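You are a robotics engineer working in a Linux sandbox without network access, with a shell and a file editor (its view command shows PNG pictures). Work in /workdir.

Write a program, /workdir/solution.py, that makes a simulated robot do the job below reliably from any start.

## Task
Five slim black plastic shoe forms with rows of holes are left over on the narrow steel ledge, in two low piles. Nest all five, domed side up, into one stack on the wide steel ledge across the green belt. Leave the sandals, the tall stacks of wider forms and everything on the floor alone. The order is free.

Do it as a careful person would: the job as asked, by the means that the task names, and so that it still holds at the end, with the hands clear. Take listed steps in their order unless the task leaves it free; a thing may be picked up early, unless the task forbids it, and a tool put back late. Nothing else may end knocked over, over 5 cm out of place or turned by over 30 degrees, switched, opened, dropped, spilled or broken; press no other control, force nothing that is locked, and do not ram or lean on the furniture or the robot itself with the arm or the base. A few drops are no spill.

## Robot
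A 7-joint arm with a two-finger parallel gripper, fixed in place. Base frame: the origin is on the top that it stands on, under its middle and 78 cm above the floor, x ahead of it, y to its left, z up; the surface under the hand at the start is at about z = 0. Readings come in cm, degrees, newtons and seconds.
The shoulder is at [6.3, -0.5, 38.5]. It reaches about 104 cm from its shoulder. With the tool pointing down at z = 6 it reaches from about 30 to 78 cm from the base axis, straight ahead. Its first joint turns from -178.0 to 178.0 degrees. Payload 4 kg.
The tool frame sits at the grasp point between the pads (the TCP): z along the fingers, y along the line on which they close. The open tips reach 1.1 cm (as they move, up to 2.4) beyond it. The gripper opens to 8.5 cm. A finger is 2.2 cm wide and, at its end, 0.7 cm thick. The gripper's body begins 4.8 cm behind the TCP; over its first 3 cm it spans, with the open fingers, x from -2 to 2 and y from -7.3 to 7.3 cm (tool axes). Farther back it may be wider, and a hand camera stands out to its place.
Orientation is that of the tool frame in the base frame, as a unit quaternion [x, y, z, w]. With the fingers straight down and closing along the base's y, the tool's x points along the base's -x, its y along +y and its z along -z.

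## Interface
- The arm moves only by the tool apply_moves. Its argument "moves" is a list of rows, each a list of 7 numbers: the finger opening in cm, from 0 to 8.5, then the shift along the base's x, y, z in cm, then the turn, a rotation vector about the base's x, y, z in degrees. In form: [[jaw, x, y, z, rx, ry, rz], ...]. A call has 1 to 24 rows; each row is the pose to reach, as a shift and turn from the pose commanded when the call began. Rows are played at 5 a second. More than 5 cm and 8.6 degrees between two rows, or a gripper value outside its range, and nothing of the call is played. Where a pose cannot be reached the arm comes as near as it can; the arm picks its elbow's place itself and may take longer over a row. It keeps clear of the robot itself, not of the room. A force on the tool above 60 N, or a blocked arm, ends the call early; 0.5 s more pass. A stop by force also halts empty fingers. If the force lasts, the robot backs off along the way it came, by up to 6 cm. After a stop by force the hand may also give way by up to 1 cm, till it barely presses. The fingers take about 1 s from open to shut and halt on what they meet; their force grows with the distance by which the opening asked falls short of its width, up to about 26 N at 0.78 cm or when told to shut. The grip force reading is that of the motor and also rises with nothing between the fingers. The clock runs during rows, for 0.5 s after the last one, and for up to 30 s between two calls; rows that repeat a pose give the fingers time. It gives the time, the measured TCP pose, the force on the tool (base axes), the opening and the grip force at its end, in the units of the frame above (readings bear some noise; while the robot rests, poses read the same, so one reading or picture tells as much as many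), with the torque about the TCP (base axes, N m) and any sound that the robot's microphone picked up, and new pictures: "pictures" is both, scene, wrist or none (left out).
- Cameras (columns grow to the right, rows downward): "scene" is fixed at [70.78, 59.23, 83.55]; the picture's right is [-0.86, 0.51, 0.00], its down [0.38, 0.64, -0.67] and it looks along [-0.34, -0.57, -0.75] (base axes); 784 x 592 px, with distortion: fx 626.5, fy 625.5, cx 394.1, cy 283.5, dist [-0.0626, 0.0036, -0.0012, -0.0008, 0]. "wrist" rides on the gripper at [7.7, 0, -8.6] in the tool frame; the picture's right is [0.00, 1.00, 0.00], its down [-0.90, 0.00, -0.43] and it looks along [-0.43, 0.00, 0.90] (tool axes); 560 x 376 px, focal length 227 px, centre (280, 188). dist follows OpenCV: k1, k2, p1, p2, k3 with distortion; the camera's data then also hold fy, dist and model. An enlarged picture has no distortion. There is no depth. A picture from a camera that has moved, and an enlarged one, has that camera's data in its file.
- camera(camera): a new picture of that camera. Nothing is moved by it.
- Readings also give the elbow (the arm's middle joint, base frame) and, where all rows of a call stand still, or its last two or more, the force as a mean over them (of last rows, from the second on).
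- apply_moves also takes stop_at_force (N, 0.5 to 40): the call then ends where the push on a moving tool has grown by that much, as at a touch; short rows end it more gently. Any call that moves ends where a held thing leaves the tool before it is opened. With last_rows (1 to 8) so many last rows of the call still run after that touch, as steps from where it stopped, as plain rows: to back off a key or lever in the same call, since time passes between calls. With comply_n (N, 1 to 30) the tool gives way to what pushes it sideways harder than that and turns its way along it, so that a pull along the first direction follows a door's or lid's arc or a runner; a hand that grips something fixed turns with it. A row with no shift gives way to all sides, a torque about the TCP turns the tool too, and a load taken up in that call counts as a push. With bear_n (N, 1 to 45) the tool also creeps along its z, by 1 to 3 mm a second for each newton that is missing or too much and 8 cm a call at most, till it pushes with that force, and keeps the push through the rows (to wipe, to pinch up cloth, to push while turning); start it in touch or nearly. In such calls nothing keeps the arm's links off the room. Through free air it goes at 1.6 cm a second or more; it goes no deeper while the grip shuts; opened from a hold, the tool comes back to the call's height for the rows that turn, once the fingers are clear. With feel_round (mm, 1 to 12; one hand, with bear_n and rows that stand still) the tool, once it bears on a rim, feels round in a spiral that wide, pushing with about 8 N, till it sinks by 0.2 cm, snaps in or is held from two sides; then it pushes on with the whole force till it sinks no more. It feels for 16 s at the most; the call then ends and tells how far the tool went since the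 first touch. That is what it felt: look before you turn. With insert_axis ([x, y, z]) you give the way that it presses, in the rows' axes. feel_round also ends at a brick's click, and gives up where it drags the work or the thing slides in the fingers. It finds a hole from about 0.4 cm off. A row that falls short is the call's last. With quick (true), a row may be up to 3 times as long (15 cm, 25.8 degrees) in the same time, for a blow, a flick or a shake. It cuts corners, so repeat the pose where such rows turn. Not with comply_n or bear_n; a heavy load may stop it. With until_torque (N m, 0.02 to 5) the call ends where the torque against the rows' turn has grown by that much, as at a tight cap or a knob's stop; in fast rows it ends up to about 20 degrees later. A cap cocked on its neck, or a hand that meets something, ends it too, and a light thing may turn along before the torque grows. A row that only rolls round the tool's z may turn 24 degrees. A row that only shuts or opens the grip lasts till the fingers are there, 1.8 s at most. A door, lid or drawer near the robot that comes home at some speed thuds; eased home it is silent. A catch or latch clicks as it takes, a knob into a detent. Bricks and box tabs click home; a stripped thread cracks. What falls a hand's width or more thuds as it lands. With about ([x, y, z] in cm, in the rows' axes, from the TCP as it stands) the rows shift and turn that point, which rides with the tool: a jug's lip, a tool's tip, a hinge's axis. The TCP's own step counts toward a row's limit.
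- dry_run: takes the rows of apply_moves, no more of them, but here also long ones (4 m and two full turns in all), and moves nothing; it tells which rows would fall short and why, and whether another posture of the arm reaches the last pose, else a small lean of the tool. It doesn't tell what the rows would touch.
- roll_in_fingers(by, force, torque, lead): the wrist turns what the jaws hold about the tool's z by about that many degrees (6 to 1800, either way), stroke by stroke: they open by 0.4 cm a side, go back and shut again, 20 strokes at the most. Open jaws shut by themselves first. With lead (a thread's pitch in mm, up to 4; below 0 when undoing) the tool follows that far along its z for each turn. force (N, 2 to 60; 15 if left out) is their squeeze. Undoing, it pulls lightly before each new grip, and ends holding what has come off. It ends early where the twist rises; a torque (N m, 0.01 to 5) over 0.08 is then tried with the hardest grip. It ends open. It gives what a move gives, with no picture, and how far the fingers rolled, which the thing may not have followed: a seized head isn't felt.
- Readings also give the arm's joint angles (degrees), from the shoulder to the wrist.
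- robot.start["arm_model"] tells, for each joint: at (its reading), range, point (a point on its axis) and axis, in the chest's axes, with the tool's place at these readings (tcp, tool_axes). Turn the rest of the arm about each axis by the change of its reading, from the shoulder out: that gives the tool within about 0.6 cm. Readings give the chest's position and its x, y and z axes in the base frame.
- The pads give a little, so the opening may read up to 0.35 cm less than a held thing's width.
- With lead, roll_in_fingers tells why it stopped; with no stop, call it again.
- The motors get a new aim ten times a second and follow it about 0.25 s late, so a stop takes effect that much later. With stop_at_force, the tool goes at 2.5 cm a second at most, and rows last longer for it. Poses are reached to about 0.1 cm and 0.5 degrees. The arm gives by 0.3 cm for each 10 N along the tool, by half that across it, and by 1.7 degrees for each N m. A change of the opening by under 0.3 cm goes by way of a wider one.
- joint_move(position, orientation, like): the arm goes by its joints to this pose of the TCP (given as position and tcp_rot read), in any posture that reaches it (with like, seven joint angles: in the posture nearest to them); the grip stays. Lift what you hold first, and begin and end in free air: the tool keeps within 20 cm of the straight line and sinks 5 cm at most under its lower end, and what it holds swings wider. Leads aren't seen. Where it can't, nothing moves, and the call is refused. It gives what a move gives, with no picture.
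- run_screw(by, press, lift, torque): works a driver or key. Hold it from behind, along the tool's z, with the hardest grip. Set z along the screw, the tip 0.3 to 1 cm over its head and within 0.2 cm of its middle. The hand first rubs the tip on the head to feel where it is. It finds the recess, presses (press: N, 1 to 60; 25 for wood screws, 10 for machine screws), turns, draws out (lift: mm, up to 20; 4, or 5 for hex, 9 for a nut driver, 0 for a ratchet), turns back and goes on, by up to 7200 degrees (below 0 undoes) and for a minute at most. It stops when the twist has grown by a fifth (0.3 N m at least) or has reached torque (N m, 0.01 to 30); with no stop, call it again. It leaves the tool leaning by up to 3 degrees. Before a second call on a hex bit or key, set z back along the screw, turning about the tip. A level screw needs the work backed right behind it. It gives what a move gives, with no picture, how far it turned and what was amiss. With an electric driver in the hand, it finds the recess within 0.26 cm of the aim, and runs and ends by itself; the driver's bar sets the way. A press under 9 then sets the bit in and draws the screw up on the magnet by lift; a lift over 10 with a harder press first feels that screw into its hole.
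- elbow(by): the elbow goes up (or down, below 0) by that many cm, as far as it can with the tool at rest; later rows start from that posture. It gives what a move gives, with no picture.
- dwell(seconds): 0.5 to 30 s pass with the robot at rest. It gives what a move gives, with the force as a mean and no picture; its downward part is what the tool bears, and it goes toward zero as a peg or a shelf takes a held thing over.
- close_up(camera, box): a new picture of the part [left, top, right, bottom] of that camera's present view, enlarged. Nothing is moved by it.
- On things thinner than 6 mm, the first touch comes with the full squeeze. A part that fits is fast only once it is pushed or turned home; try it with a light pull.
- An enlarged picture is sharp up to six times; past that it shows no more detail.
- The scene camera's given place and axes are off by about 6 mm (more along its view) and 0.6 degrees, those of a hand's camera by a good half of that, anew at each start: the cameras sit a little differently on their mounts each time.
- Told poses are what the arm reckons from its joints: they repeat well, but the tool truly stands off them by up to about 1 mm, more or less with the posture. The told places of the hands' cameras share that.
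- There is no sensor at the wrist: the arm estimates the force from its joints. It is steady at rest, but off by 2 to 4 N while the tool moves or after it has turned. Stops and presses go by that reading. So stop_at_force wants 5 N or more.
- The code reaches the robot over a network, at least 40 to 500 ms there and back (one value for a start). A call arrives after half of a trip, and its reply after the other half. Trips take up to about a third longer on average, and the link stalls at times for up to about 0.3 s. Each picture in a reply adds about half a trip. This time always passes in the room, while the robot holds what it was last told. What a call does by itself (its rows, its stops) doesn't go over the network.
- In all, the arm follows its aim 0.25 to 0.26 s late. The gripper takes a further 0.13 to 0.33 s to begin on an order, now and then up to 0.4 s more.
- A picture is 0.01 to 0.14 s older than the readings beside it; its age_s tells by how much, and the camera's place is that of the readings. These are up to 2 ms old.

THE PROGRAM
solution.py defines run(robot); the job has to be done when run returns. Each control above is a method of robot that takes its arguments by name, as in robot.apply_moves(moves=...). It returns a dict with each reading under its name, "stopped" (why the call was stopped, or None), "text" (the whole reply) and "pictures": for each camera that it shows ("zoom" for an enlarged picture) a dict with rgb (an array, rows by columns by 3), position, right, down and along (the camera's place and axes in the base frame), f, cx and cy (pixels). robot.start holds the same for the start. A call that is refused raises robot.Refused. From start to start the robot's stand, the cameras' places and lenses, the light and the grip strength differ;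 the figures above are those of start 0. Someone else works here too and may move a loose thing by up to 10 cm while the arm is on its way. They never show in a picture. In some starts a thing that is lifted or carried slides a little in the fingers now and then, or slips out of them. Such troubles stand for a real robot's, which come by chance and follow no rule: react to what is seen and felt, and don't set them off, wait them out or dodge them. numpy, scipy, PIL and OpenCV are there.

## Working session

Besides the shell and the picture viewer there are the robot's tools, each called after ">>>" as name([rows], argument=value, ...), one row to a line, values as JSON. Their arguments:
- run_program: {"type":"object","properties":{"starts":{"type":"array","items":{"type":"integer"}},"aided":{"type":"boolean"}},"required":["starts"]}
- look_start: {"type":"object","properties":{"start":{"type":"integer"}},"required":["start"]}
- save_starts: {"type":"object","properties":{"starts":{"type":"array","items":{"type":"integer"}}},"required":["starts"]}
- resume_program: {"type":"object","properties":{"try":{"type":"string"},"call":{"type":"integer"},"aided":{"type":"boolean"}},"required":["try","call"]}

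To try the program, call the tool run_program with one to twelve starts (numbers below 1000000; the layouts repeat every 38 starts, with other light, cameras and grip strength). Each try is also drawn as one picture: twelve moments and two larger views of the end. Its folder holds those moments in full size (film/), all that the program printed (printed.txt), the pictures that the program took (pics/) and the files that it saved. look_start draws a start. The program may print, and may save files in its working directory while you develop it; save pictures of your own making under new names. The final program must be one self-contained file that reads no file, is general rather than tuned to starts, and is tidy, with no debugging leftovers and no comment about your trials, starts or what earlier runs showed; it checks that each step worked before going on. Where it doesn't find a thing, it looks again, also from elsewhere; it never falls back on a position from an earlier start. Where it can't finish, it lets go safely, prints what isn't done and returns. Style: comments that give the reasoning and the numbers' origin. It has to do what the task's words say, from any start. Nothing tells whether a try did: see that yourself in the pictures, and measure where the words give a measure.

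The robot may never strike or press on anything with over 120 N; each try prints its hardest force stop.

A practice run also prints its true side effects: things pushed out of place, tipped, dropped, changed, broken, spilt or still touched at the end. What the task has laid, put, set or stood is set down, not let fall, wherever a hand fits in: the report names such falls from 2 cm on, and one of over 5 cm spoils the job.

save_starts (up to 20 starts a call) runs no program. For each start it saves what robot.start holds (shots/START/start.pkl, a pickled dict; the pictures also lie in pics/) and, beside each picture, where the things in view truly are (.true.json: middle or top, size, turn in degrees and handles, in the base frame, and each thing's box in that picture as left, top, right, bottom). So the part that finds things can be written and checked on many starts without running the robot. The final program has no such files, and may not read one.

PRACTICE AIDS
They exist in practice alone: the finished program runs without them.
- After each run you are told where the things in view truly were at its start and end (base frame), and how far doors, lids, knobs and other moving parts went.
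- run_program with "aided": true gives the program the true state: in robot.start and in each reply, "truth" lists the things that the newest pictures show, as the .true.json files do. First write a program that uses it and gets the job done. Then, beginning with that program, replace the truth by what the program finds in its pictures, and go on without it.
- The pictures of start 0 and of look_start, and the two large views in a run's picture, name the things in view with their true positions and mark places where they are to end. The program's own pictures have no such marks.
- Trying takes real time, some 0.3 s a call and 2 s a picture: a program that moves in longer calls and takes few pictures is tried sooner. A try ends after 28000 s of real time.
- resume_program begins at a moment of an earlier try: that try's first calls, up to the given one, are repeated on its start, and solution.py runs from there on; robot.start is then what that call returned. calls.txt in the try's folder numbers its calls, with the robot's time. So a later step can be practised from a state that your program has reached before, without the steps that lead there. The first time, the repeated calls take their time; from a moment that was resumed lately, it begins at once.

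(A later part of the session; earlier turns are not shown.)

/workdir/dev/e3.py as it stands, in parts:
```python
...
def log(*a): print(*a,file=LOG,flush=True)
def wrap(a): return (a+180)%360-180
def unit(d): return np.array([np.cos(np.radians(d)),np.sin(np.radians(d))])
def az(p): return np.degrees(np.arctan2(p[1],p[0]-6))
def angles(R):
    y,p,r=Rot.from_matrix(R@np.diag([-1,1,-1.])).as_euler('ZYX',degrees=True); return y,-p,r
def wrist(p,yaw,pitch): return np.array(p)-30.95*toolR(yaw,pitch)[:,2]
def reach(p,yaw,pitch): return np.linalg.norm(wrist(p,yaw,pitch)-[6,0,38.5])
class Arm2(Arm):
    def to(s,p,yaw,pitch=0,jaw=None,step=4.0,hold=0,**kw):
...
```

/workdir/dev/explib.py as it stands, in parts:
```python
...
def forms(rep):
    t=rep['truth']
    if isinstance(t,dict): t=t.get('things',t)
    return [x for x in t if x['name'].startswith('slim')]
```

```bash
cd /workdir/runs; cut -c1-230 005_start0/log.txt; echo; grep -A1 -E "^(lift|carried|lost|TILT|above|seat)" 005_start2/log.txt | grep -v '^--' | cut -c1-210
```

```text
start t 0.0 p [37.6, 28.01, 29.46] F [0.0, 0.0, 0.0] w 8.53 ff 0.1 J [32.7, 22.7, -11.9, 100.5, 5.4, 57.2, 133.3] stop None []
       [74.1, -1.7, 3.6] y33 t0 | [74.1, -1.7, 2.9] y33 t0 | [74.0, -1.7, 2.3] y33 t0 | [60.1, -18.5, 3.0] y92 t0 | [60.0, -18.5, 2.3] y92 t0
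plan [ 61.09939083 -18.4651005    3.1       ] 182.0 0 0
above t 8.7 p [61.08, -18.48, 12.04] F [3.0, -5.7, 2.3] w 8.53 ff 0.1 J [-3.2, 56.7, 30.3, 76.5, -31.0, 55.2, 41.9] stop None []
       [74.1, -1.7, 3.6] y33 t0 | [74.1, -1.7, 2.9] y33 t0 | [74.0, -1.7, 2.3] y33 t0 | [60.1, -18.5, 3.0] y92 t0 | [60.0, -18.5, 2.3] y92 t0
down t 11.2 p [61.1, -18.48, 3.13] F [3.7, -6.3, 3.3] w 8.53 ff 0.0 J [-4.6, 65.1, 27.3, 76.6, -34.9, 46.8, 44.3] stop None []
       [74.1, -1.7, 3.6] y33 t0 | [74.1, -1.7, 2.9] y33 t0 | [74.0, -1.7, 2.3] y33 t0 | [60.1, -18.5, 3.0] y92 t0 | [60.0, -18.5, 2.3] y92 t0
shut t 13.1 p [61.04, -18.46, 3.11] F [3.7, -6.4, 2.9] w 6.71 ff 25.1 J [-4.6, 65.1, 27.3, 76.7, -34.9, 46.7, 44.4] stop None ['mean force']
       [74.1, -1.7, 3.6] y33 t0 | [74.1, -1.7, 2.9] y33 t0 | [74.0, -1.7, 2.3] y33 t0 | [60.1, -18.5, 3.0] y92 t1 | [60.0, -18.5, 2.3] y92 t0
lift t 14.7 p [61.03, -18.48, 13.01] F [2.5, -5.3, 2.8] w 6.71 ff 26.1 J [-2.7, 55.9, 31.2, 76.5, -31.1, 56.3, 42.0] stop None []
       [74.1, -1.7, 3.6] y33 t0 | [74.1, -1.7, 2.9] y33 t0 | [74.0, -1.7, 2.3] y33 t0 | [60.1, -18.5, 12.9] y92 t1 | [60.0, -18.5, 2.3] y92 t0
carried t 17.3 p [53.22, 3.85, 13.01] F [2.2, -5.9, 1.3] w 0.0 ff 12.3 J [27.3, 47.1, 35.8, 101.6, -37.9, 43.9, 13.4] stop stopped in row 10: the held thing left the tool; the commanded pose is now the measured one ['stopped in ro
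       [74.1, -1.7, 3.6] y33 t0 | [74.1, -1.7, 2.9] y33 t0 | [74.0, -1.7, 2.3] y33 t0 | [56.9, -9.3, 4.0] y114 t44 | [60.0, -18.5, 2.3] y92 t0
clock: 17.3
position: [53.22, 3.85, 13.01]
tcp_rot: [0.992, -0.128, 0.0, 0.002]
contact_force: [2.2, -5.9, 1.3]
ft_torque: [0.81, 0.4, -0.04]
gripper_width: 0.0
finger_force: 12.3
joint angles: [27.3, 47.1, 35.8, 101.6, -37.9, 43.9, 13.4]
elbow: [33.9, 13.69, 66.8]
joints allow a turn about the tool's z of: [210.0, -250.0]
chest position: [0.0, -0.02, 38.47]
chest axes: [[1.0, 0.0001, 0.0], [-0.0001, 1.0, 0.0], [0.0, 0.0, 1.0]]
stopped in row 10: the held thing left the tool; the commanded pose is now the measured one
lost t 18.8 p [53.26, 3.62, 16.02] F [1.7, -6.1, 1.9] w 8.09 ff 0.1 J [27.9, 44.0, 37.5, 100.8, -35.2, 47.3, 11.8] stop None ['mean force']
       [74.1, -1.7, 3.6] y33 t0 | [74.1, -1.7, 2.9] y33 t0 | [74.0, -1.7, 2.3] y33 t0 | [56.9, -9.3, 4.0] y114 t44 | [60.0, -18.5, 2.3] y92 t0
plan [57.81354546 -8.89326336  0.5       ] 204.0 0 0
above t 23.3 p [57.85, -9.16, 9.43] F [2.4, -5.1, 2.9] w 8.53 ff 0.0 J [4.7, 53.2, 25.2, 90.2, -29.7, 43.5, 57.5] stop None []
       [74.1, -1.7, 3.6] y33 t0 | [74.1, -1.7, 2.9] y33 t0 | [74.0, -1.7, 2.3] y33 t0 | [56.9, -9.3, 4.0] y114 t44 | [60.0, -18.5, 2.3] y92 t0
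TILTED

above t 8.7 p [64.56, -14.87, 12.04] F [-1.5, 0.2, 1.0] w 8.53 ff 0.0 J [-16.9, 57.0, -5.4, 69.3, 5.8, 54.2, 12.4] stop None []
       [77.6, 1.8, 3.6] y33 t0 | [77.6, 1.9, 2.9] y33 t0 | [77.6, 1.9, 2.3] y33 t0 | [63.6, -14.9, 3.0] y92 t0 | [63.6, -14.9, 2.3] y92 t0
lift t 14.6 p [64.57, -14.88, 12.95] F [-1.4, 1.6, -0.1] w 6.76 ff 42.4 J [-16.9, 56.2, -5.2, 69.1, 5.5, 55.2, 12.7] stop None []
       [77.6, 1.8, 3.6] y33 t0 | [77.6, 1.9, 2.9] y33 t0 | [77.6, 1.9, 2.3] y33 t0 | [63.6, -15.0, 12.9] y92 t1 | [63.6, -14.9, 2.3] y92 t0
carried t 19.7 p [40.68, 39.41, 12.94] F [-1.9, 1.2, 0.8] w 0.0 ff 11.4 J [54.9, 47.7, 10.7, 89.7, -11.5, 43.7, -79.8] stop stopped in row 20: the held thing left the tool; the commanded pose is now the measure
       [77.6, 1.8, 3.6] y33 t0 | [77.6, 1.9, 2.9] y33 t0 | [77.6, 1.9, 2.3] y33 t0 | [44.3, 30.1, 2.3] y45 t0 | [63.6, -14.9, 2.3] y92 t0
lost t 21.1 p [40.7, 39.46, 15.98] F [-1.0, 0.3, 0.6] w 7.56 ff 0.1 J [55.3, 44.9, 11.4, 88.5, -10.8, 47.9, -80.3] stop None ['mean force']
       [77.6, 1.8, 3.6] y33 t0 | [77.6, 1.9, 2.9] y33 t0 | [77.6, 1.9, 2.3] y33 t0 | [44.3, 30.1, 2.3] y45 t0 | [63.6, -14.9, 2.3] y92 t0
above t 27.2 p [78.17, 0.99, 12.78] F [-1.4, 0.4, 1.4] w 8.48 ff 0.2 J [5.8, 73.4, 16.3, 29.7, -12.6, 75.7, -55.3] stop None []
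       [77.6, 1.8, 3.6] y33 t0 | [77.6, 1.9, 2.9] y33 t0 | [77.6, 1.9, 2.3] y33 t0 | [44.3, 30.1, 2.3] y45 t0 | [63.6, -14.9, 2.3] y92 t0
lift t 33.1 p [78.13, 0.95, 13.0] F [-0.2, -0.6, 0.7] w 6.72 ff 42.6 J [5.7, 73.2, 16.0, 29.7, -12.2, 75.8, -55.4] stop None []
       [77.6, 1.8, 12.9] y33 t1 | [77.6, 1.8, 2.9] y33 t0 | [77.6, 1.9, 2.3] y33 t0 | [44.3, 30.1, 2.3] y45 t0 | [63.6, -14.9, 2.3] y92 t0
carried t 37.0 p [46.74, 33.31, 13.04] F [-1.9, 1.6, 0.4] w 3.53 ff 0.4 J [50.0, 47.7, 14.6, 90.3, -10.5, 42.7, -75.3] stop stopped in row 17: the held thing left the tool; the commanded pose is now the measure
       [56.9, 36.1, 1.1] y149 t171 | [77.6, 1.8, 2.9] y33 t0 | [77.6, 1.9, 2.3] y33 t0 | [44.4, 29.6, 2.3] y46 t0 | [63.6, -14.9, 2.3] y92 t0
lost t 38.9 p [46.94, 33.09, 16.07] F [-1.3, 1.4, 0.7] w 8.53 ff 0.1 J [50.5, 44.9, 15.6, 89.3, -9.5, 46.6, -75.8] stop None ['mean force']
       [57.0, 36.1, 1.1] y149 t170 | [77.6, 1.8, 2.9] y33 t0 | [77.6, 1.9, 2.3] y33 t0 | [44.4, 29.6, 2.3] y46 t0 | [63.6, -14.9, 2.3] y92 t0
above t 45.9 p [64.58, -14.88, 11.56] F [-1.1, 1.3, 1.4] w 8.53 ff 0.0 J [-13.5, 57.0, 1.7, 70.0, -1.6, 53.1, 17.2] stop None []
       [57.0, 36.1, 1.1] y149 t170 | [77.6, 1.8, 2.9] y33 t0 | [77.6, 1.9, 2.3] y33 t0 | [44.4, 29.6, 2.3] y46 t0 | [63.6, -14.9, 2.3] y92 t0
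lift t 52.3 p [64.49, -14.86, 12.93] F [-1.6, 0.8, -0.2] w 6.68 ff 43.8 J [-13.5, 55.8, 1.6, 69.7, -1.4, 54.6, 17.1] stop None []
       [57.0, 36.1, 1.1] y149 t170 | [77.6, 1.8, 2.9] y33 t0 | [77.6, 1.9, 2.3] y33 t0 | [44.4, 29.6, 2.3] y46 t0 | [63.5, -14.9, 12.7] y92 t0
carried t 54.4 p [57.6, 1.14, 12.98] F [-2.1, 2.4, 0.2] w 3.36 ff 1.1 J [3.7, 46.8, 4.8, 91.1, -5.8, 42.7, -6.4] stop stopped in row 8: the held thing left the tool; the commanded pose is now the measured one [
       [57.0, 36.1, 1.1] y149 t170 | [77.6, 1.8, 2.9] y33 t0 | [77.6, 1.9, 2.3] y33 t0 | [44.4, 29.6, 2.3] y46 t0 | [67.2, -1.6, 2.7] y-44 t3
lost t 56.3 p [57.67, 0.9, 15.97] F [-0.9, 1.3, 0.7] w 8.53 ff 0.1 J [4.5, 43.9, 5.6, 90.3, -4.9, 46.2, -7.3] stop None ['mean force']
       [57.0, 36.1, 1.1] y149 t170 | [77.6, 1.8, 2.9] y33 t0 | [77.6, 1.9, 2.3] y33 t0 | [44.4, 29.6, 2.3] y46 t0 | [66.5, -1.1, 2.3] y-41 t3
above t 63.4 p [65.89, -1.86, 11.03] F [1.4, 0.1, 1.1] w 8.53 ff 0.0 J [13.3, 59.7, 31.7, 72.2, -33.1, 57.1, -107.4] stop None []
       [57.0, 36.1, 1.1] y149 t170 | [77.6, 1.8, 2.9] y33 t0 | [77.6, 1.9, 2.3] y33 t0 | [44.4, 29.6, 2.3] y46 t0 | [66.5, -1.1, 2.3] y-41 t3
lift t 71.2 p [78.16, 0.91, 12.9] F [0.0, 0.1, 0.2] w 6.8 ff 42.5 J [6.2, 74.0, 19.8, 28.3, -16.1, 77.3, -54.5] stop None []
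       [57.0, 36.1, 1.1] y149 t170 | [77.6, 1.8, 12.9] y33 t1 | [77.5, 1.9, 2.3] y33 t0 | [44.4, 29.6, 2.3] y46 t0 | [66.5, -1.1, 2.3] y-41 t3
carried t 76.2 p [40.79, 39.33, 13.02] F [-0.8, 0.5, -0.5] w 6.8 ff 42.9 J [62.3, 48.6, 19.9, 89.8, -16.1, 44.7, -77.7] stop None []
       [57.0, 36.1, 1.1] y149 t170 | [40.0, 40.1, 13.0] y49 t1 | [77.5, 1.9, 2.3] y33 t0 | [44.4, 29.6, 2.3] y46 t0 | [66.5, -1.1, 2.3] y-41 t3
seat t 79.4 p [40.81, 39.3, 2.45] F [-2.0, 0.8, 0.7] w 6.8 ff 42.2 J [60.1, 59.8, 16.2, 89.7, -19.3, 33.3, -75.9] stop stopped in row 5: the force on the tool changed by as much as was asked; the commanded pose
       [57.0, 36.1, 1.1] y149 t170 | [40.0, 40.0, 2.4] y49 t1 | [77.5, 1.9, 2.3] y33 t0 | [44.4, 29.6, 2.3] y46 t0 | [66.5, -1.1, 2.3] y-41 t3
above t 89.0 p [65.81, -1.85, 11.11] F [0.9, 0.2, -1.2] w 8.53 ff 0.0 J [16.4, 61.1, 38.0, 72.3, -38.5, 59.5, -104.1] stop None []
       [57.0, 36.1, 1.1] y149 t170 | [40.0, 40.0, 2.3] y49 t0 | [77.5, 1.9, 2.3] y33 t0 | [44.4, 29.6, 2.3] y46 t0 | [66.5, -1.1, 2.3] y-41 t3
lift t 97.1 p [77.98, 1.17, 13.05] F [-0.2, 0.6, 0.2] w 6.68 ff 43.1 J [8.2, 73.1, 25.5, 31.2, -21.4, 75.8, -52.8] stop None []
       [57.0, 36.1, 1.1] y149 t170 | [40.0, 40.0, 2.3] y49 t0 | [77.5, 1.9, 12.9] y32 t0 | [44.4, 29.6, 2.3] y46 t0 | [66.5, -1.1, 2.3] y-41 t3
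carried t 102.0 p [40.73, 39.41, 12.99] F [-0.2, -0.3, -0.1] w 6.68 ff 43.3 J [66.0, 49.3, 25.2, 90.1, -20.7, 45.2, -74.4] stop None []
       [57.0, 36.1, 1.1] y149 t170 | [40.0, 40.0, 2.3] y49 t0 | [40.1, 40.0, 12.8] y49 t0 | [44.4, 29.6, 2.3] y46 t0 | [66.5, -1.1, 2.3] y-41 t3
seat t 105.6 p [40.72, 39.42, 3.13] F [0.5, -1.3, 1.0] w 6.68 ff 43.2 J [63.5, 59.6, 20.9, 90.2, -24.3, 34.6, -72.5] stop stopped in row 6: the force on the tool changed by as much as was asked; the commanded p
       [57.0, 36.1, 1.1] y149 t170 | [40.0, 40.0, 2.3] y49 t0 | [40.1, 40.0, 3.0] y49 t0 | [44.4, 29.6, 2.3] y46 t0 | [66.5, -1.1, 2.3] y-41 t3
above t 115.0 p [65.85, -1.82, 11.1] F [1.7, -1.6, 0.6] w 8.53 ff 0.1 J [17.9, 62.1, 41.7, 72.6, -42.5, 60.8, -101.8] stop None []
       [57.0, 36.1, 1.1] y149 t170 | [40.0, 40.0, 2.3] y49 t0 | [40.1, 40.0, 3.0] y49 t0 | [44.4, 29.6, 2.3] y46 t0 | [66.5, -1.1, 2.3] y-41 t3
lift t 121.9 p [65.84, -1.87, 13.08] F [0.5, -2.2, -0.9] w 6.99 ff 42.8 J [17.7, 60.1, 41.5, 72.3, -40.6, 62.1, -102.8] stop None []
       [57.0, 36.1, 1.1] y149 t170 | [40.0, 40.0, 2.3] y49 t0 | [40.1, 40.0, 3.0] y49 t0 | [44.4, 29.6, 2.3] y46 t0 | [66.5, -1.1, 13.4] y-41 t0
carried t 125.9 p [40.75, 39.37, 13.07] F [-0.5, -1.6, 0.3] w 6.99 ff 42.6 J [61.6, 48.7, 22.1, 90.0, -23.1, 45.9, -70.2] stop None []
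       [57.0, 36.1, 1.1] y149 t170 | [40.0, 40.0, 2.3] y49 t0 | [40.1, 40.0, 3.0] y49 t0 | [44.4, 29.6, 2.3] y46 t0 | [40.0, 40.0, 13.3] y50 t0
seat t 129.1 p [40.75, 39.35, 3.26] F [-0.5, -0.5, 0.2] w 6.99 ff 42.1 J [59.5, 59.0, 18.6, 90.2, -28.2, 35.4, -66.2] stop None []
       [57.0, 36.1, 1.1] y149 t170 | [40.0, 40.0, 2.3] y49 t0 | [40.1, 40.0, 2.9] y49 t0 | [44.4, 29.6, 2.3] y46 t0 | [40.0, 40.0, 3.6] y49 t0
above t 138.0 p [57.6, 36.95, 9.03] F [-0.4, -0.4, -0.1] w 8.48 ff 0.0 J [36.0, 63.0, 1.0, 61.1, -1.0, 56.0, 24.3] stop None []
       [57.0, 36.1, 1.1] y149 t170 | [40.0, 40.0, 2.3] y49 t0 | [40.0, 40.0, 2.9] y49 t0 | [44.4, 29.6, 2.3] y46 t0 | [39.9, 40.0, 3.5] y49 t0
TILTED
```

View /workdir/runs/005_start0/film.png

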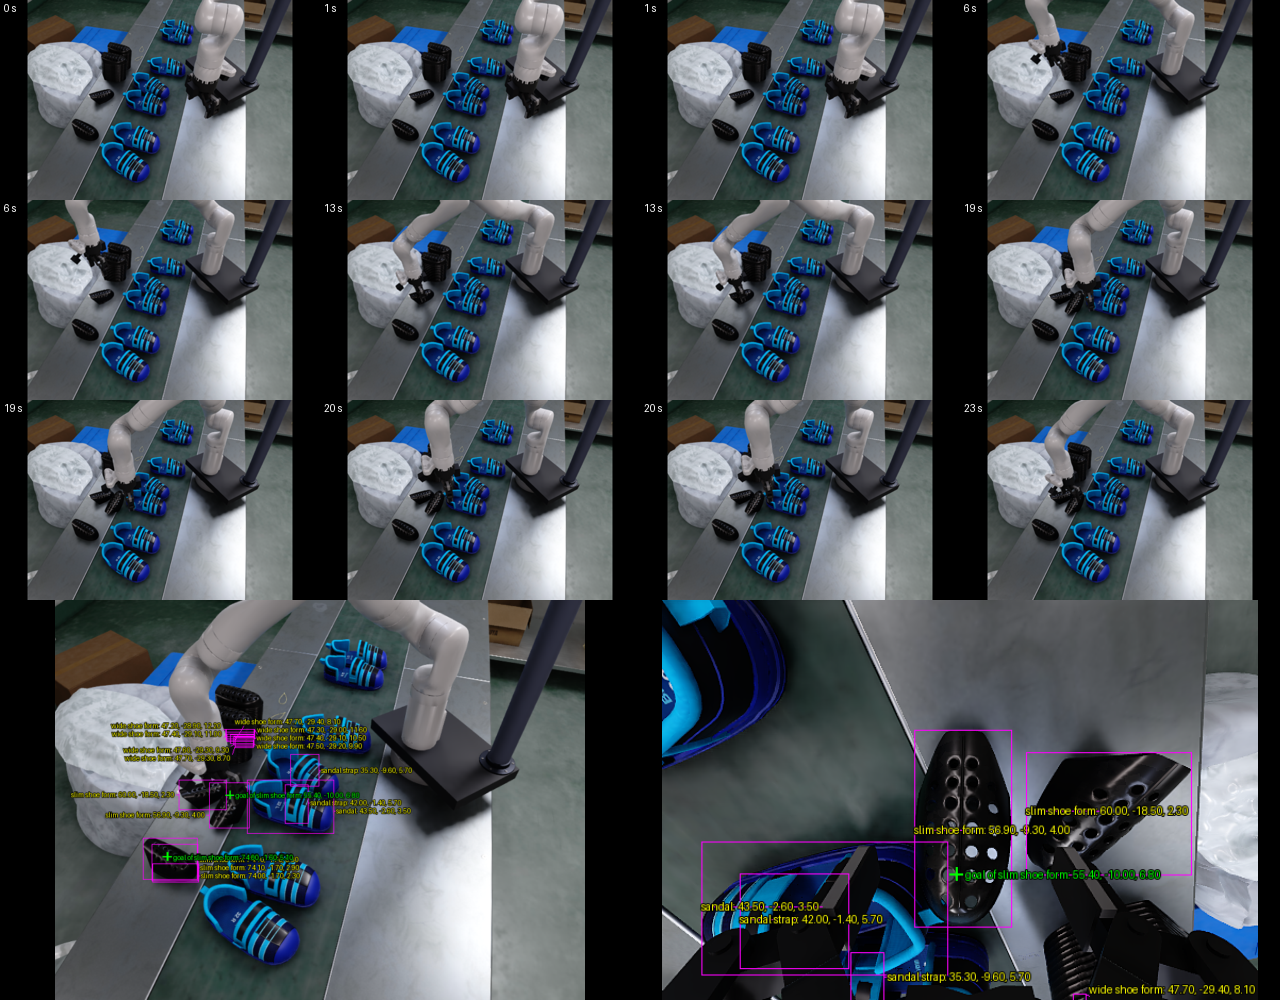

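```bash
cd /workdir/dev; sed -n '1,/^def run/p' e3.py | head -n -1 > lib2.py; cat > e4.py <<'E'
def inhand(a):
    l=a.last; R=Rot.from_quat(l['tcp_rot']).as_matrix(); p=np.array(l['position'])
    f=min(forms(l),key=lambda f:np.linalg.norm(f['centre']-p))
    return (f['centre']-p).round(1), (R.T@(f['centre']-p)).round(1).tolist(), round(wrap(f['yaw']+90-angles(R)[0])), f['tilt']
def run(robot):
    global KEYS
    a=Arm2(robot); KEYS=set(robot.start)
    fs=forms(a.last)
    B=fs[0]['centre'][1]>30
    spot=np.array([56.,-17.]) if B else np.array([40.,40.])
    piles=[np.array(fs[0]['centre'][:2]),np.array(fs[-1]['centre'][:2])]
    syaw=az(spot)+90
    k=0
    for trial in range(5):
        a.to([*a.p[:2],max(a.p[2],22)],*angles(a.R)[:2],pictures='scene')
        fs=[f for f in forms(a.last) if min(np.hypot(*(f['centre'][:2]-c)) for c in piles)<11 and f['tilt']<10]
        if not fs: break
        def plan(f):
            toe=f['yaw']+90; c=np.array(f['centre'][:2]); g=np.r_[c+GY*unit(toe),max(f['foot_top_z'][0]+GZ,ZMIN)]
            opts=[]
            for flip in (0,180):
                for pitch in range(-40,41,4):
                    y=toe+flip; rel=abs(wrap(y-az(wrist(g,y,pitch))))
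                    if reach(g,y,pitch)<72 and rel>25: opts.append((abs(pitch)+flip/60,y,pitch,flip))
            return g,*min(opts)[1:]
        f=max(fs,key=lambda f:f['centre'][2]-0.1*np.hypot(*f['centre'][:2]))
        g,yaw,pitch,flip=plan(f)
        a.to([*g[:2],22],yaw,pitch); a.to(g+[0,0,9],yaw,pitch,pictures='wrist')
        fs=[x for x in forms(a.last) if np.hypot(*(np.array(x['centre'][:2])-f['centre'][:2]))<12]
        if not fs: continue
        f2=max(fs,key=lambda f:f['centre'][2])
        if np.hypot(*(np.array(f2['centre'][:2])-f['centre'][:2]))>0.5: log('MOVED',f,f2)
        f=f2
        g,yaw,pitch,flip=plan(f)
        a.to(g+[0,0,9],yaw,pitch); a.to(g,yaw,pitch,step=2)
        a.to(g,yaw,pitch,jaw=JAW,hold=2); log('grip foot',f['foot_top_z'][0],'tcp',a.last['position'],'pitch',pitch,'w',a.last['gripper_width'],'ff',a.last['finger_force'],'F',a.last['contact_force'])
        prev=None; lost=False
        t=np.r_[spot+GY*unit(syaw),0.6*k+g[2]-f['foot_top_z'][0]]
        y1=yaw+wrap(syaw+flip-yaw-(az(t)-az(g)))+(az(t)-az(g))
        path=[([*g[:2],z],yaw) for z in (g[2]+2,g[2]+5,12)]+[([*(g+(t-g)*u)[:2],12],yaw+(y1-yaw)*u) for u in np.arange(1,11)/10]+[(t+[0,0,z],y1) for z in (5,1)]
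        for i,(p,y) in enumerate(path):
            a.to(p,y,pitch,step=3)
            h=inhand(a); st=(h[1:],a.last['gripper_width'])
            if prev is None or np.abs(np.array(h[1])-prev[0][0]).max()>0.15 or abs(h[2]-prev[0][1])>1 or abs(h[3]-prev[0][2])>1 or abs(st[1]-prev[1])>0.08:
                log('   ',i,a.last['clock'],st,a.last['finger_force'],a.last['stopped'],[(x,a.last[x]) for x in a.last if 'sound' in x or 'heard' in x]); prev=st
            if a.last['gripper_width']<4 or a.last['stopped'] or np.linalg.norm(h[0])>6: lost=True; break
        if lost: a.to(a.p+[0,0,3],*angles(a.R)[:2],jaw=8.5,hold=3,pictures='scene'); log('    LOST',inhand(a)); continue
        a.to(t-[0,0,0.4],y1,pitch,step=0.3,stop_at_force=5)
        a.to(a.p,y1,pitch,jaw=8.5,hold=2); a.to([*t[:2],13],y1,pitch)
        k+=1
    print('placed',k)
E
(cat explib.py lib2.py; echo "GY,GZ,ZMIN,JAW=-1.5,1.05,1.6,0"; cat e4.py) > ../solution.py
```

```text
(no output)
```

>>> run_program(starts=[0,2], aided=true)

```text
start 0: the program ran to its end; ended at 124 s after 92 calls; force stops 0; side effects: none; picture: runs/006_start0/film.png
truly, at the start (base frame, cm): slim shoe form middle [74.1, -1.7, 3.6], turned 33.0 degrees; slim shoe form middle [74.1, -1.7, 2.9], turned 33.0 degrees; slim shoe form middle [74.0, -1.7, 2.3], turned 33.0 degrees; slim shoe form middle [60.1, -18.5, 3.0], turned 92.0 degrees; slim shoe form middle [60.0, -18.5, 2.3], turned 92.0 degrees; sandal strap middle [54.7, 14.1, 5.7], turned to -0.0 degrees (shut 0.0, open 125.0); sandal strap middle [64.6, 22.4, 5.7], turned to -0.0 degrees (shut 0.0, open 125.0); sandal middle [56.3, 12.9, 3.5], turned 43.0 degrees; sandal strap middle [42.0, -1.4, 5.7], turned to -0.0 degrees (shut 0.0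, open 125.0); sandal middle [65.3, 20.5, 3.5], turned 28.0 degrees; sandal middle [43.5, -2.6, 3.5], turned 43.0 degrees; sandal strap middle [35.3, -9.6, 5.7], turned to -0.0 degrees (shut 0.0, open 125.0)
truly, at the end (base frame, cm): slim shoe form middle [39.9, 39.8, 2.9], turned 50.0 degrees; slim shoe form middle [73.9, -1.8, 2.9], turned 33.0 degrees; slim shoe form middle [73.9, -1.7, 2.3], turned 33.0 degrees; slim shoe form middle [40.1, 39.7, 2.3], turned 50.0 degrees; slim shoe form middle [39.9, 39.8, 3.5], turned 50.0 degrees; sandal strap middle [54.7, 14.1, 5.7], turned to -0.0 degrees (shut 0.0, open 125.0); sandal strap middle [64.6, 22.4, 5.7], turned to -0.0 degrees (shut 0.0, open 125.0); sandal middle [56.3, 12.9, 3.5], turned 43.0 degrees; sandal middle [65.3, 20.5, 3.5], turned 28.0 degrees; sandal strap middle [42.0, -1.4, 5.7], turned to -0.0 degrees (shut 0.0, open 125.0); sandal middle [43.5, -2.6, 3.5], turned 43.0 degrees
truly, parts that move: sandal strap turns from 0 (shut) to 125 (open) degrees: -0 at the start, -0 to -0 on the way, -0 at the end; sandal strap turns from 0 (shut) to 125 (open) degrees: -0 at the start, -0 to -0 on the way, -0 at the end; sandal strap turns from 0 (shut) to 125 (open) degrees: -0 at the start, -0 to -0 on the way, -0 at the end; sandal strap turns from 0 (shut) to 125 (open) degrees: -0 at the start, -0 to -0 on the way, -0 at the end
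placed 3

start 2: the program ran to its end; ended at 132 s after 106 calls; force stops 0; side effects: none; picture: runs/006_start2/film.png
truly, at the start (base frame, cm): slim shoe form middle [77.6, 1.8, 3.6], turned 33.0 degrees; wide steel ledge top [8.8, 12.4, 0.0], turned 45.0 degrees; slim shoe form middle [77.6, 1.9, 2.9], turned 33.0 degrees; slim shoe form middle [77.6, 1.9, 2.3], turned 33.0 degrees; slim shoe form middle [63.6, -14.9, 3.0], turned 92.0 degrees; slim shoe form middle [63.6, -14.9, 2.3], turned 92.0 degrees; wide shoe form middle [50.6, -25.2, 14.0], turned 46.0 degrees; wide shoe form middle [50.7, -25.3, 13.4], turned 46.0 degrees; wide shoe form middle [50.7, -25.4, 12.8], turned 46.0 degrees; wide shoe form middle [50.8, -25.4, 12.2], turned 46.0 degrees; wide shoe form middle [50.8, -25.5, 11.6], turned 46.0 degrees; wide shoe form middle [50.9, -25.5, 11.0], turned 46.0 degrees; wide shoe form middle [51.0, -25.6, 10.5], turned 46.0 degrees; wide shoe form middle [51.0, -25.7, 9.9], turned 46.0 degrees; wide shoe form middle [51.1, -25.7, 9.3], turned 46.0 degrees; wide shoe form middle [51.2, -25.8, 8.7], turned 46.0 degrees
truly, at the end (base frame, cm): slim shoe form middle [39.9, 40.0, 2.9], turned 50.0 degrees; slim shoe form middle [39.9, 40.0, 4.1], turned 50.0 degrees; slim shoe form middle [77.4, 1.7, 2.3], turned 33.0 degrees; slim shoe form middle [40.0, 39.9, 2.3], turned 50.0 degrees; slim shoe form middle [40.0, 40.0, 3.5], turned 50.0 degrees; sandal strap middle [58.3, 17.7, 5.7], turned to -0.0 degrees (shut 0.0, open 125.0); sandal middle [59.8, 16.4, 3.5], turned 43.0 degrees; sandal strap middle [68.2, 25.9, 5.7], turned to -0.0 degrees (shut 0.0, open 125.0); sandal middle [68.9, 24.1, 3.5], turned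 28.0 degrees; sandal strap middle [45.5, 2.1, 5.7], turned to -0.0 degrees (shut 0.0, open 125.0); sandal middle [47.1, 0.9, 3.5], turned 43.0 degrees
truly, parts that move: sandal strap turns from 0 (shut) to 125 (open) degrees: -0 at the start, -0 to -0 on the way, -0 at the end; sandal strap turns from 0 (shut) to 125 (open) degrees: -0 at the start, -0 to -0 on the way, -0 at the end; sandal strap turns from 0 (shut) to 125 (open) degrees: -0 at the start, -0 to -0 on the way, -0 at the end; sandal strap turns from 0 (shut) to 125 (open) degrees: -0 at the start, -0 to -0 on the way, -0 at the end
placed 4
```

```bash
cd /workdir/runs; for d in 006*; do echo $d; cut -c1-200 $d/log.txt; done
```

```text
006_start0
grip foot 0.6 tcp [61.54, -18.44, 1.65] pitch 0 w 7.44 ff 25.2 F [3.7, -6.5, 3.0]
    0 13.7 (([-1.5, 0.0, -1.3], 0, 1), 7.44) 26.2 None []
    11 27.1 (([-1.4, 0.2, -1.2], 0, 1), 7.44) 25.1 None []
grip foot 1.2 tcp [74.93, -2.99, 2.32] pitch 0 w 7.44 ff 25.0 F [0.3, 0.9, 0.1]
    0 47.6 (([-1.5, 0.0, -1.2], 0, 0), 7.44) 26.0 None []
    5 52.9 (([-1.6, -0.2, -1.5], 0, 6), 7.41) 24.8 None []
    14 62.4 (([-2.0, 0.3, 0.4], -2, 0), 7.41) 24.9 None []
grip foot 0.0 tcp [61.46, -18.46, 1.63] pitch 0 w 7.28 ff 25.6 F [1.5, 0.9, -0.5]
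    0 78.9 (([-0.3, 0.1, 1.1], 5, 1), 7.2) 0.1 None []
    1 80.1 (([-0.9, -0.1, 4.5], 8, 0), 0.0) 6.1 stopped in row 1: the held thing left the tool; the commanded pose is now the measured one []
    LOST (array([-0.8,  0.1, -7.5]), [-0.9, -0.1, 7.5], 8, 0)
grip foot 0.0 tcp [62.33, -18.22, 1.61] pitch 0 w 7.33 ff 25.3 F [-1.2, 2.5, 1.7]
    0 91.0 (([-1.6, -0.1, -0.6], 0, 1), 7.2) 23.7 None []
    1 91.8 (([-2.1, -0.0, 2.0], 1, 2), 7.15) 0.0 None []
    2 93.0 (([-3.3, -0.4, 8.2], 13, 0), 0.0) 10.0 stopped in row 2: the held thing left the tool; the commanded pose is now the measured one []
    LOST (array([ -3.1,  -0.3, -10.9]), [-3.2, -0.2, 10.9], 13, 0)
grip foot 0.0 tcp [60.66, -17.9, 1.61] pitch 0 w 7.33 ff 25.2 F [0.4, 0.8, 0.6]
    0 103.3 (([-1.5, -0.1, -0.8], 0, 0), 7.33) 25.4 None []
    5 108.8 (([-1.5, -0.0, -0.6], 0, 1), 7.2) 22.9 None []
006_start2
grip foot 0.6 tcp [65.11, -14.85, 1.66] pitch 0 w 7.43 ff 42.7 F [-1.1, 0.2, 1.8]
    0 13.8 (([-1.5, -0.0, 1.4], 0, 0), 7.43) 42.6 None []
    1 14.8 (([-1.5, 0.1, -1.3], 0, 2), 7.43) 42.7 None []
grip foot 1.2 tcp [78.34, 0.54, 2.21] pitch -4 w 7.43 ff 42.8 F [0.7, -0.6, 0.4]
    0 43.0 (([-1.6, 0.0, 1.2], 0, 0), 7.43) 42.7 None []
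    1 43.9 (([-1.4, -0.1, -1.5], 0, 2), 7.43) 43.5 None []
    14 56.9 (([-1.8, 0.2, 0.2], 0, 0), 7.43) 42.9 None []
MOVED {'name': 'slim shoe form', 'centre': [63.6, -14.9, 2.3], 'size': [7.5, 12.1, 4.7], 'yaw': 92.0, 'tilt': 0, 'foot_top_z': [0.0, 4.7]} {'name': 'slim shoe form', 'centre': [66.8, -11.0, 2.3], 'siz
grip foot 0.0 tcp [68.76, -10.89, 2.06] pitch 0 w 8.19 ff 33.9 F [-2.8, 8.7, 32.8]
    0 73.4 (([2.2, -0.0, -1.3], -3, 20), 6.15) 21.0 None []
    1 74.4 (([2.7, -1.6, 2.1], -10, 0), 2.25) 24.7 stopped in row 2: the held thing left the tool; the commanded pose is now the measured one []
    LOST (array([ 3.2,  3. , -3.4]), [3.4, -2.8, 3.4], -12, 0)
grip foot 0.0 tcp [71.88, -8.2, 1.57] pitch 0 w 7.33 ff 42.3 F [0.3, 0.2, 1.4]
    0 84.8 (([-1.5, 0.0, -0.8], 1, 0), 7.33) 42.8 None []
grip foot 0.6 tcp [78.28, 0.47, 1.66] pitch -4 w 7.43 ff 42.9 F [0.7, -0.1, -0.2]
    0 113.5 (([-1.4, -0.0, -1.4], 0, 1), 7.43) 42.6 None []
    14 127.5 (([-1.5, -0.1, 0.2], 0, 0), 7.43) 43.1 None []
```

```bash
cd /workdir/dev; sed -n '1,4p' e4.py >> lib2.py; cat > e5.py <<'E'
def plan(f,z):
    toe=f['yaw']+90; c=np.array(f['centre'][:2]); g=np.r_[c+GY*unit(toe),z]
    opts=[]
    for flip in (0,180):
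        for pitch in range(-40,41,4):
            y=toe+flip; rel=abs(wrap(y-az(wrist(g,y,pitch))))
            if reach(g,y,pitch)<72.3 and rel>25: opts.append((abs(pitch)+flip/60,y,pitch,flip))
    return g,*min(opts)[1:]
def run(robot):
    global KEYS
    a=Arm2(robot); KEYS=set(robot.start)
    fs=forms(a.last)
    B=fs[0]['centre'][1]>30
    spots=[np.array([52.,-22.]),np.array([70.,-4.])] if B else [np.array([26.,30.]),np.array([48.,52.])]
    cur=np.array((fs[0] if B else fs[-1])['centre'][:2]); src=cur
    piles=[np.array(fs[0]['centre'][:2]),np.array(fs[-1]['centre'][:2])]
    side=0
    for trial in range(N):
        a.to([*a.p[:2],max(a.p[2],20)],*angles(a.R)[:2])
        a.to([*(cur*0.93),20],angles(a.R)[0]+az(cur)-az(a.p),0,pictures='wrist')
        f=None
        for i in range(5):
            fs=[x for x in forms(a.last) if np.hypot(*(np.array(x['centre'][:2])-cur))<13 and x['tilt']<8]
            if not fs: f=None; break
            f2=max(fs,key=lambda f:f['centre'][2])
            if f and np.hypot(*(np.array(f2['centre'][:2])-f['centre'][:2]))<0.15: break
            f=f2
            z=max(f['foot_top_z'][0]+1.05,f['foot_top_z'][0]*0+ZS[trial%len(ZS)]) if f['foot_top_z'][0]>0.3 else f['foot_top_z'][0]+ZS[trial%len(ZS)]
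            g,yaw,pitch,flip=plan(f,z)
            a.to(g+[0,0,8],yaw,pitch)
        if f is None:
            if not piles: break
            cur=piles.pop(0); continue
        a.to(g,yaw,pitch,step=2); F0=a.last['contact_force'][2]
        a.to(g,yaw,pitch,jaw=0,hold=2); log('grip foot',f['foot_top_z'][0],'ask',round(g[2],2),'tcp',a.last['position'][2],'pitch',pitch,'w',a.last['gripper_width'],'ff',a.last['finger_force'],'dF',round(a.last['contact_force'][2]-F0,1))
        prev=None; lost=False
        side=1-side; spot=spots[side]; syaw=az(spot)+90
        t=np.r_[spot+GY*unit(syaw),g[2]-f['foot_top_z'][0]+0.1]
        y1=yaw+wrap(syaw+flip-yaw-(az(t)-az(g)))+(az(t)-az(g))
        path=[([*g[:2],z],yaw) for z in (g[2]+1,11)]+[([*(g+(t-g)*u)[:2],11],yaw+(y1-yaw)*u) for u in (0.33,0.67,1)]+[(t+[0,0,z],y1) for z in (0.5,)]
        for i,(p,y) in enumerate(path):
            a.to(p,y,pitch,step=3)
            l=a.last; R=Rot.from_quat(l['tcp_rot']).as_matrix(); P=np.array(l['position'])
            ff=min(forms(l),key=lambda x:np.linalg.norm(x['centre']-P-[0,0,f['centre'][2]-g[2]+(0.6 if i==0 else 0)]))
            h=((R.T@(ff['centre']-P)).round(1).tolist(), round(wrap(ff['yaw']+90-angles(R)[0]-flip)), ff['tilt']); st=(h,l['gripper_width'])
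            if prev is None or np.abs(np.array(h[0])-prev[0][0]).max()>0.15 or abs(h[1]-prev[0][1])>1 or abs(h[2]-prev[0][2])>1 or abs(st[1]-prev[1])>0.06:
                log('   ',i,l['clock'],st,l['finger_force'],(l['stopped'] or '')[:40]); prev=st
            if l['gripper_width']<4 or l['stopped'] or np.linalg.norm(h[0])>6: lost=True; break
        if lost:
            a.to(a.p+[0,0,3],*angles(a.R)[:2],jaw=8.5,hold=3,pictures='scene'); ff=min(forms(a.last),key=lambda x:np.linalg.norm(np.array(x['centre'])-ff['centre'])); log('    LOST',ff['centre'],ff['tilt']); cur=np.array(ff['centre'][:2]); side=1-side; continue
        a.to(t,y1,pitch,step=1)
        a.to(a.p,y1,pitch,jaw=8.5,hold=2); cur=spot
E
(cat explib.py lib2.py; echo "GY,ZS,N=-1.8,[1.45,1.3],8"; cat e5.py) > ../solution.py
```

```text
(no output)
```

>>> run_program(starts=[0,2,4,5], aided=true)

```text
start 0: the program ran to its end; ended at 162 s after 104 calls; force stops 1, the hardest at 60 N; side effects: none; picture: runs/007_start0/film.png
truly, at the start (base frame, cm): slim shoe form middle [74.1, -1.7, 3.6], turned 33.0 degrees; slim shoe form middle [74.1, -1.7, 2.9], turned 33.0 degrees; slim shoe form middle [74.0, -1.7, 2.3], turned 33.0 degrees; slim shoe form middle [60.1, -18.5, 3.0], turned 92.0 degrees; slim shoe form middle [60.0, -18.5, 2.3], turned 92.0 degrees; sandal strap middle [54.7, 14.1, 5.7], turned to -0.0 degrees (shut 0.0, open 125.0); sandal strap middle [64.6, 22.4, 5.7], turned to -0.0 degrees (shut 0.0, open 125.0); sandal middle [56.3, 12.9, 3.5], turned 43.0 degrees; sandal strap middle [42.0, -1.4, 5.7], turned to -0.0 degrees (shut 0.0, open 125.0); sandal middle [65.3, 20.5, 3.5], turned 28.0 degrees; sandal middle [43.5, -2.6, 3.5], turned 43.0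 degrees; sandal strap middle [35.3, -9.6, 5.7], turned to -0.0 degrees (shut 0.0, open 125.0)
truly, at the end (base frame, cm): slim shoe form middle [74.1, -1.7, 3.6], turned 33.0 degrees; slim shoe form middle [74.1, -1.7, 2.9], turned 33.0 degrees; slim shoe form middle [74.0, -1.7, 2.3], turned 33.0 degrees; slim shoe form middle [25.9, 30.0, 2.3], turned 56.0 degrees; slim shoe form middle [60.0, -18.5, 2.3], turned 92.0 degrees; sandal strap middle [54.7, 14.1, 5.7], turned to -0.0 degrees (shut 0.0, open 125.0); sandal middle [56.3, 12.9, 3.5], turned 43.0 degrees; sandal strap middle [42.0, -1.4, 5.7], turned to -0.0 degrees (shut 0.0, open 125.0); sandal middle [43.5, -2.6, 3.5], turned 43.0 degrees; sandal strap middle [64.6, 22.4, 5.7], turned to -0.0 degrees (shut 0.0, open 125.0); sandal middle [65.3, 20.5, 3.5], turned 28.0 degrees; sandal strap middle [35.3, -9.6, 5.7], turned to -0.0 degrees (shut 0.0, open 125.0); sandal middle [36.0, -11.5, 3.5], turned 26.0 degrees
truly, parts that move: sandal strap turns from 0 (shut) to 125 (open) degrees: -0 at the start, -0 to -0 on the way, -0 at the end; sandal strap turns from 0 (shut) to 125 (open) degrees: -0 at the start, -0 to -0 on the way, -0 at the end; sandal strap turns from 0 (shut) to 125 (open) degrees: -0 at the start, -0 to -0 on the way, -0 at the end; sandal strap turns from 0 (shut) to 125 (open) degrees: -0 at the start, -0 to -0 on the way, -0 at the end

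start 2: the program ran to its end; ended at 149 s after 105 calls; force stops 0; side effects: none; picture: runs/007_start2/film.png
truly, at the start (base frame, cm): slim shoe form middle [77.6, 1.8, 3.6], turned 33.0 degrees; wide steel ledge top [8.8, 12.4, 0.0], turned 45.0 degrees; slim shoe form middle [77.6, 1.9, 2.9], turned 33.0 degrees; slim shoe form middle [77.6, 1.9, 2.3], turned 33.0 degrees; slim shoe form middle [63.6, -14.9, 3.0], turned 92.0 degrees; slim shoe form middle [63.6, -14.9, 2.3], turned 92.0 degrees; wide shoe form middle [50.6, -25.2, 14.0], turned 46.0 degrees; wide shoe form middle [50.7, -25.3, 13.4], turned 46.0 degrees; wide shoe form middle [50.7, -25.4, 12.8], turned 46.0 degrees; wide shoe form middle [50.8, -25.4, 12.2], turned 46.0 degrees; wide shoe form middle [50.8, -25.5, 11.6], turned 46.0 degrees; wide shoe form middle [50.9, -25.5, 11.0], turned 46.0 degrees; wide shoe form middle [51.0, -25.6, 10.5], turned 46.0 degrees; wide shoe form middle [51.0, -25.7, 9.9], turned 46.0 degrees; wide shoe form middle [51.1, -25.7, 9.3], turned 46.0 degrees; wide shoe form middle [51.2, -25.8, 8.7], turned 46.0 degrees
truly, at the end (base frame, cm): slim shoe form middle [77.6, 1.8, 3.6], turned 33.0 degrees; slim shoe form middle [77.6, 1.9, 2.9], turned 33.0 degrees; slim shoe form middle [77.6, 1.9, 2.3], turned 33.0 degrees; slim shoe form middle [25.9, 30.0, 2.3], turned 57.0 degrees; slim shoe form middle [63.6, -14.8, 2.3], turned 92.0 degrees; sandal strap middle [45.5, 2.1, 5.7], turned to -0.0 degrees (shut 0.0, open 125.0); sandal strap middle [58.3, 17.7, 5.7], turned to -0.0 degrees (shut 0.0, open 125.0); sandal middle [47.1, 0.9, 3.5], turned 43.0 degrees; sandal middle [59.8, 16.4, 3.5], turned 43.0 degrees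; sandal strap middle [38.9, -6.1, 5.7], turned to -0.0 degrees (shut 0.0, open 125.0); sandal middle [39.5, -7.9, 3.5], turned 26.0 degrees; sandal strap middle [68.2, 25.9, 5.7], turned to -0.0 degrees (shut 0.0, open 125.0); sandal middle [68.9, 24.1, 3.5], turned 28.0 degrees
truly, parts that move: sandal strap turns from 0 (shut) to 125 (open) degrees: -0 at the start, -0 to -0 on the way, -0 at the end; sandal strap turns from 0 (shut) to 125 (open) degrees: -0 at the start, -0 to -0 on the way, -0 at the end; sandal strap turns from 0 (shut) to 125 (open) degrees: -0 at the start, -0 to -0 on the way, -0 at the end; sandal strap turns from 0 (shut) to 125 (open) degrees: -0 at the start, -0 to -0 on the way, -0 at the end; sandal strap turns from 0 (shut) to 125 (open) degrees: -0 at the start, -0 to -0 on the way, -0 at the end

start 4: the program ran to its end; ended at 154 s after 104 calls; force stops 0; side effects: none; picture: runs/007_start4/film.png
truly, at the start (base frame, cm): slim shoe form middle [42.6, 40.6, 3.6], turned -147.0 degrees; wide steel ledge top [111.4, 30.1, 0.0], turned -135.0 degrees; slim shoe form middle [42.6, 40.6, 2.9], turned -147.0 degrees; slim shoe form middle [42.6, 40.5, 2.3], turned -147.0 degrees; slim shoe form middle [56.6, 57.3, 3.0], turned -88.0 degrees; slim shoe form middle [56.6, 57.3, 2.3], turned -88.0 degrees; sandal strap middle [52.1, 16.5, 5.7], turned to -0.0 degrees (shut 0.0, open 125.0); sandal strap middle [62.0, 24.8, 5.7], turned to -0.0 degrees (shut 0.0, open 125.0); sandal middle [51.3, 18.4, 3.5], turned -152.0 degrees; sandal middle [60.4, 26.0, 3.5], turned -137.0 degrees
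truly, at the end (base frame, cm): slim shoe form middle [52.0, -22.0, 2.3], turned -25.0 degrees; wide steel ledge top [111.4, 30.1, 0.0], turned -135.0 degrees; slim shoe form middle [42.6, 40.6, 2.9], turned -147.0 degrees; slim shoe form middle [42.7, 40.5, 2.3], turned -147.0 degrees; slim shoe form middle [56.6, 57.3, 3.0], turned -88.0 degrees; slim shoe form middle [56.6, 57.3, 2.3], turned -88.0 degrees; sandal strap middle [32.3, -5.2, 5.7], turned to -0.0 degrees (shut 0.0, open 125.0); sandal middle [30.6, -4.2, 3.5], turned -131.0 degrees; sandal strap middle [23.1, -13.7, 5.7], turned to -0.0 degrees (shut 0.0, open 125.0); sandal middle [22.0, -12.1, 3.5], turned -138.0 degrees; sandal strap middle [52.1, 16.5, 5.7], turned to -0.0 degrees (shut 0.0, open 125.0); sandal middle [51.3, 18.4, 3.5], turned -152.0 degrees
truly, parts that move: sandal strap turns from 0 (shut) to 125 (open) degrees: -0 at the start, -0 to -0 on the way, -0 at the end; sandal strap turns from 0 (shut) to 125 (open) degrees: -0 at the start, -0 to -0 on the way, -0 at the end; sandal strap turns from 0 (shut) to 125 (open) degrees: -0 at the start, -0 to -0 on the way, -0 at the end; sandal strap turns from 0 (shut) to 125 (open) degrees: -0 at the start, -0 to -0 on the way, -0 at the end; sandal strap turns from 0 (shut) to 125 (open) degrees: -0 at the start, -0 to -0 on the way, -0 at the end; sandal strap turns from 0 (shut) to 125 (open) degrees: -0 at the start, -0 to -0 on the way, -0 at the end

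start 5: the program ran to its end; ended at 163 s after 92 calls; force stops 0; side effects: none; picture: runs/007_start5/film.png
truly, at the start (base frame, cm): slim shoe form middle [77.6, 1.8, 3.6], turned 33.0 degrees; wide steel ledge top [8.8, 12.4, 0.0], turned 45.0 degrees; slim shoe form middle [77.6, 1.9, 2.9], turned 33.0 degrees; slim shoe form middle [77.6, 1.9, 2.3], turned 33.0 degrees; slim shoe form middle [63.6, -14.9, 3.0], turned 92.0 degrees; slim shoe form middle [63.6, -14.9, 2.3], turned 92.0 degrees; sandal strap middle [45.5, 2.1, 5.7], turned to -0.0 degrees (shut 0.0, open 125.0); sandal strap middle [58.3, 17.7, 5.7], turned to -0.0 degrees (shut 0.0, open 125.0); sandal middle [47.1, 0.9, 3.5], turned 43.0 degrees; sandal strap middle [38.9, -6.1, 5.7], turned to -0.0 degrees (shut 0.0, open 125.0); sandal middle [59.8, 16.5, 3.5], turned 43.0 degrees; sandal strap middle [68.2, 25.9, 5.7], turned to -0.0 degrees (shut 0.0, open 125.0); sandal middle [39.5, -7.9, 3.5], turned 26.0 degrees; sandal middle [68.9, 24.1, 3.5], turned 28.0 degrees
truly, at the end (base frame, cm): slim shoe form middle [77.6, 1.8, 3.6], turned 33.0 degrees; wide steel ledge top [8.8, 12.4, 0.0], turned 45.0 degrees; slim shoe form middle [77.6, 1.9, 2.9], turned 33.0 degrees; slim shoe form middle [77.6, 1.9, 2.3], turned 33.0 degrees; slim shoe form middle [48.0, 52.1, 2.3], turned 51.0 degrees; slim shoe form middle [63.5, -14.9, 2.3], turned 92.0 degrees; sandal strap middle [68.2, 25.9, 5.7], turned to -0.0 degrees (shut 0.0, open 125.0); sandal middle [68.9, 24.1, 3.5], turned 28.0 degrees; sandal strap middle [58.3, 17.7, 5.7], turned to -0.0 degrees (shut 0.0, open 125.0); sandal middle [59.8, 16.5, 3.5], turned 43.0 degrees; sandal strap middle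 [87.9, 47.7, 5.7], turned to -0.0 degrees (shut 0.0, open 125.0); sandal middle [89.6, 46.6, 3.5], turned 49.0 degrees
truly, parts that move: sandal strap turns from 0 (shut) to 125 (open) degrees: -0 at the start, -0 to -0 on the way, -0 at the end; sandal strap turns from 0 (shut) to 125 (open) degrees: -0 at the start, -0 to -0 on the way, -0 at the end; sandal strap turns from 0 (shut) to 125 (open) degrees: -0 at the start, -0 to -0 on the way, -0 at the end; sandal strap turns from 0 (shut) to 125 (open) degrees: -0 at the start, -0 to -0 on the way, -0 at the end; sandal strap turns from 0 (shut) to 125 (open) degrees: -0 at the start, -0 to -0 on the way, -0 at the end; emergency stop slides from 0 (shut) to 8 (open) mm: 0 at the start, 0 to 0 on the way, 0 at the end; direction switch turns from 0 (shut) to 90 (open) degrees: 0 at the start, 0 to 0 on the way, 0 at the end
```

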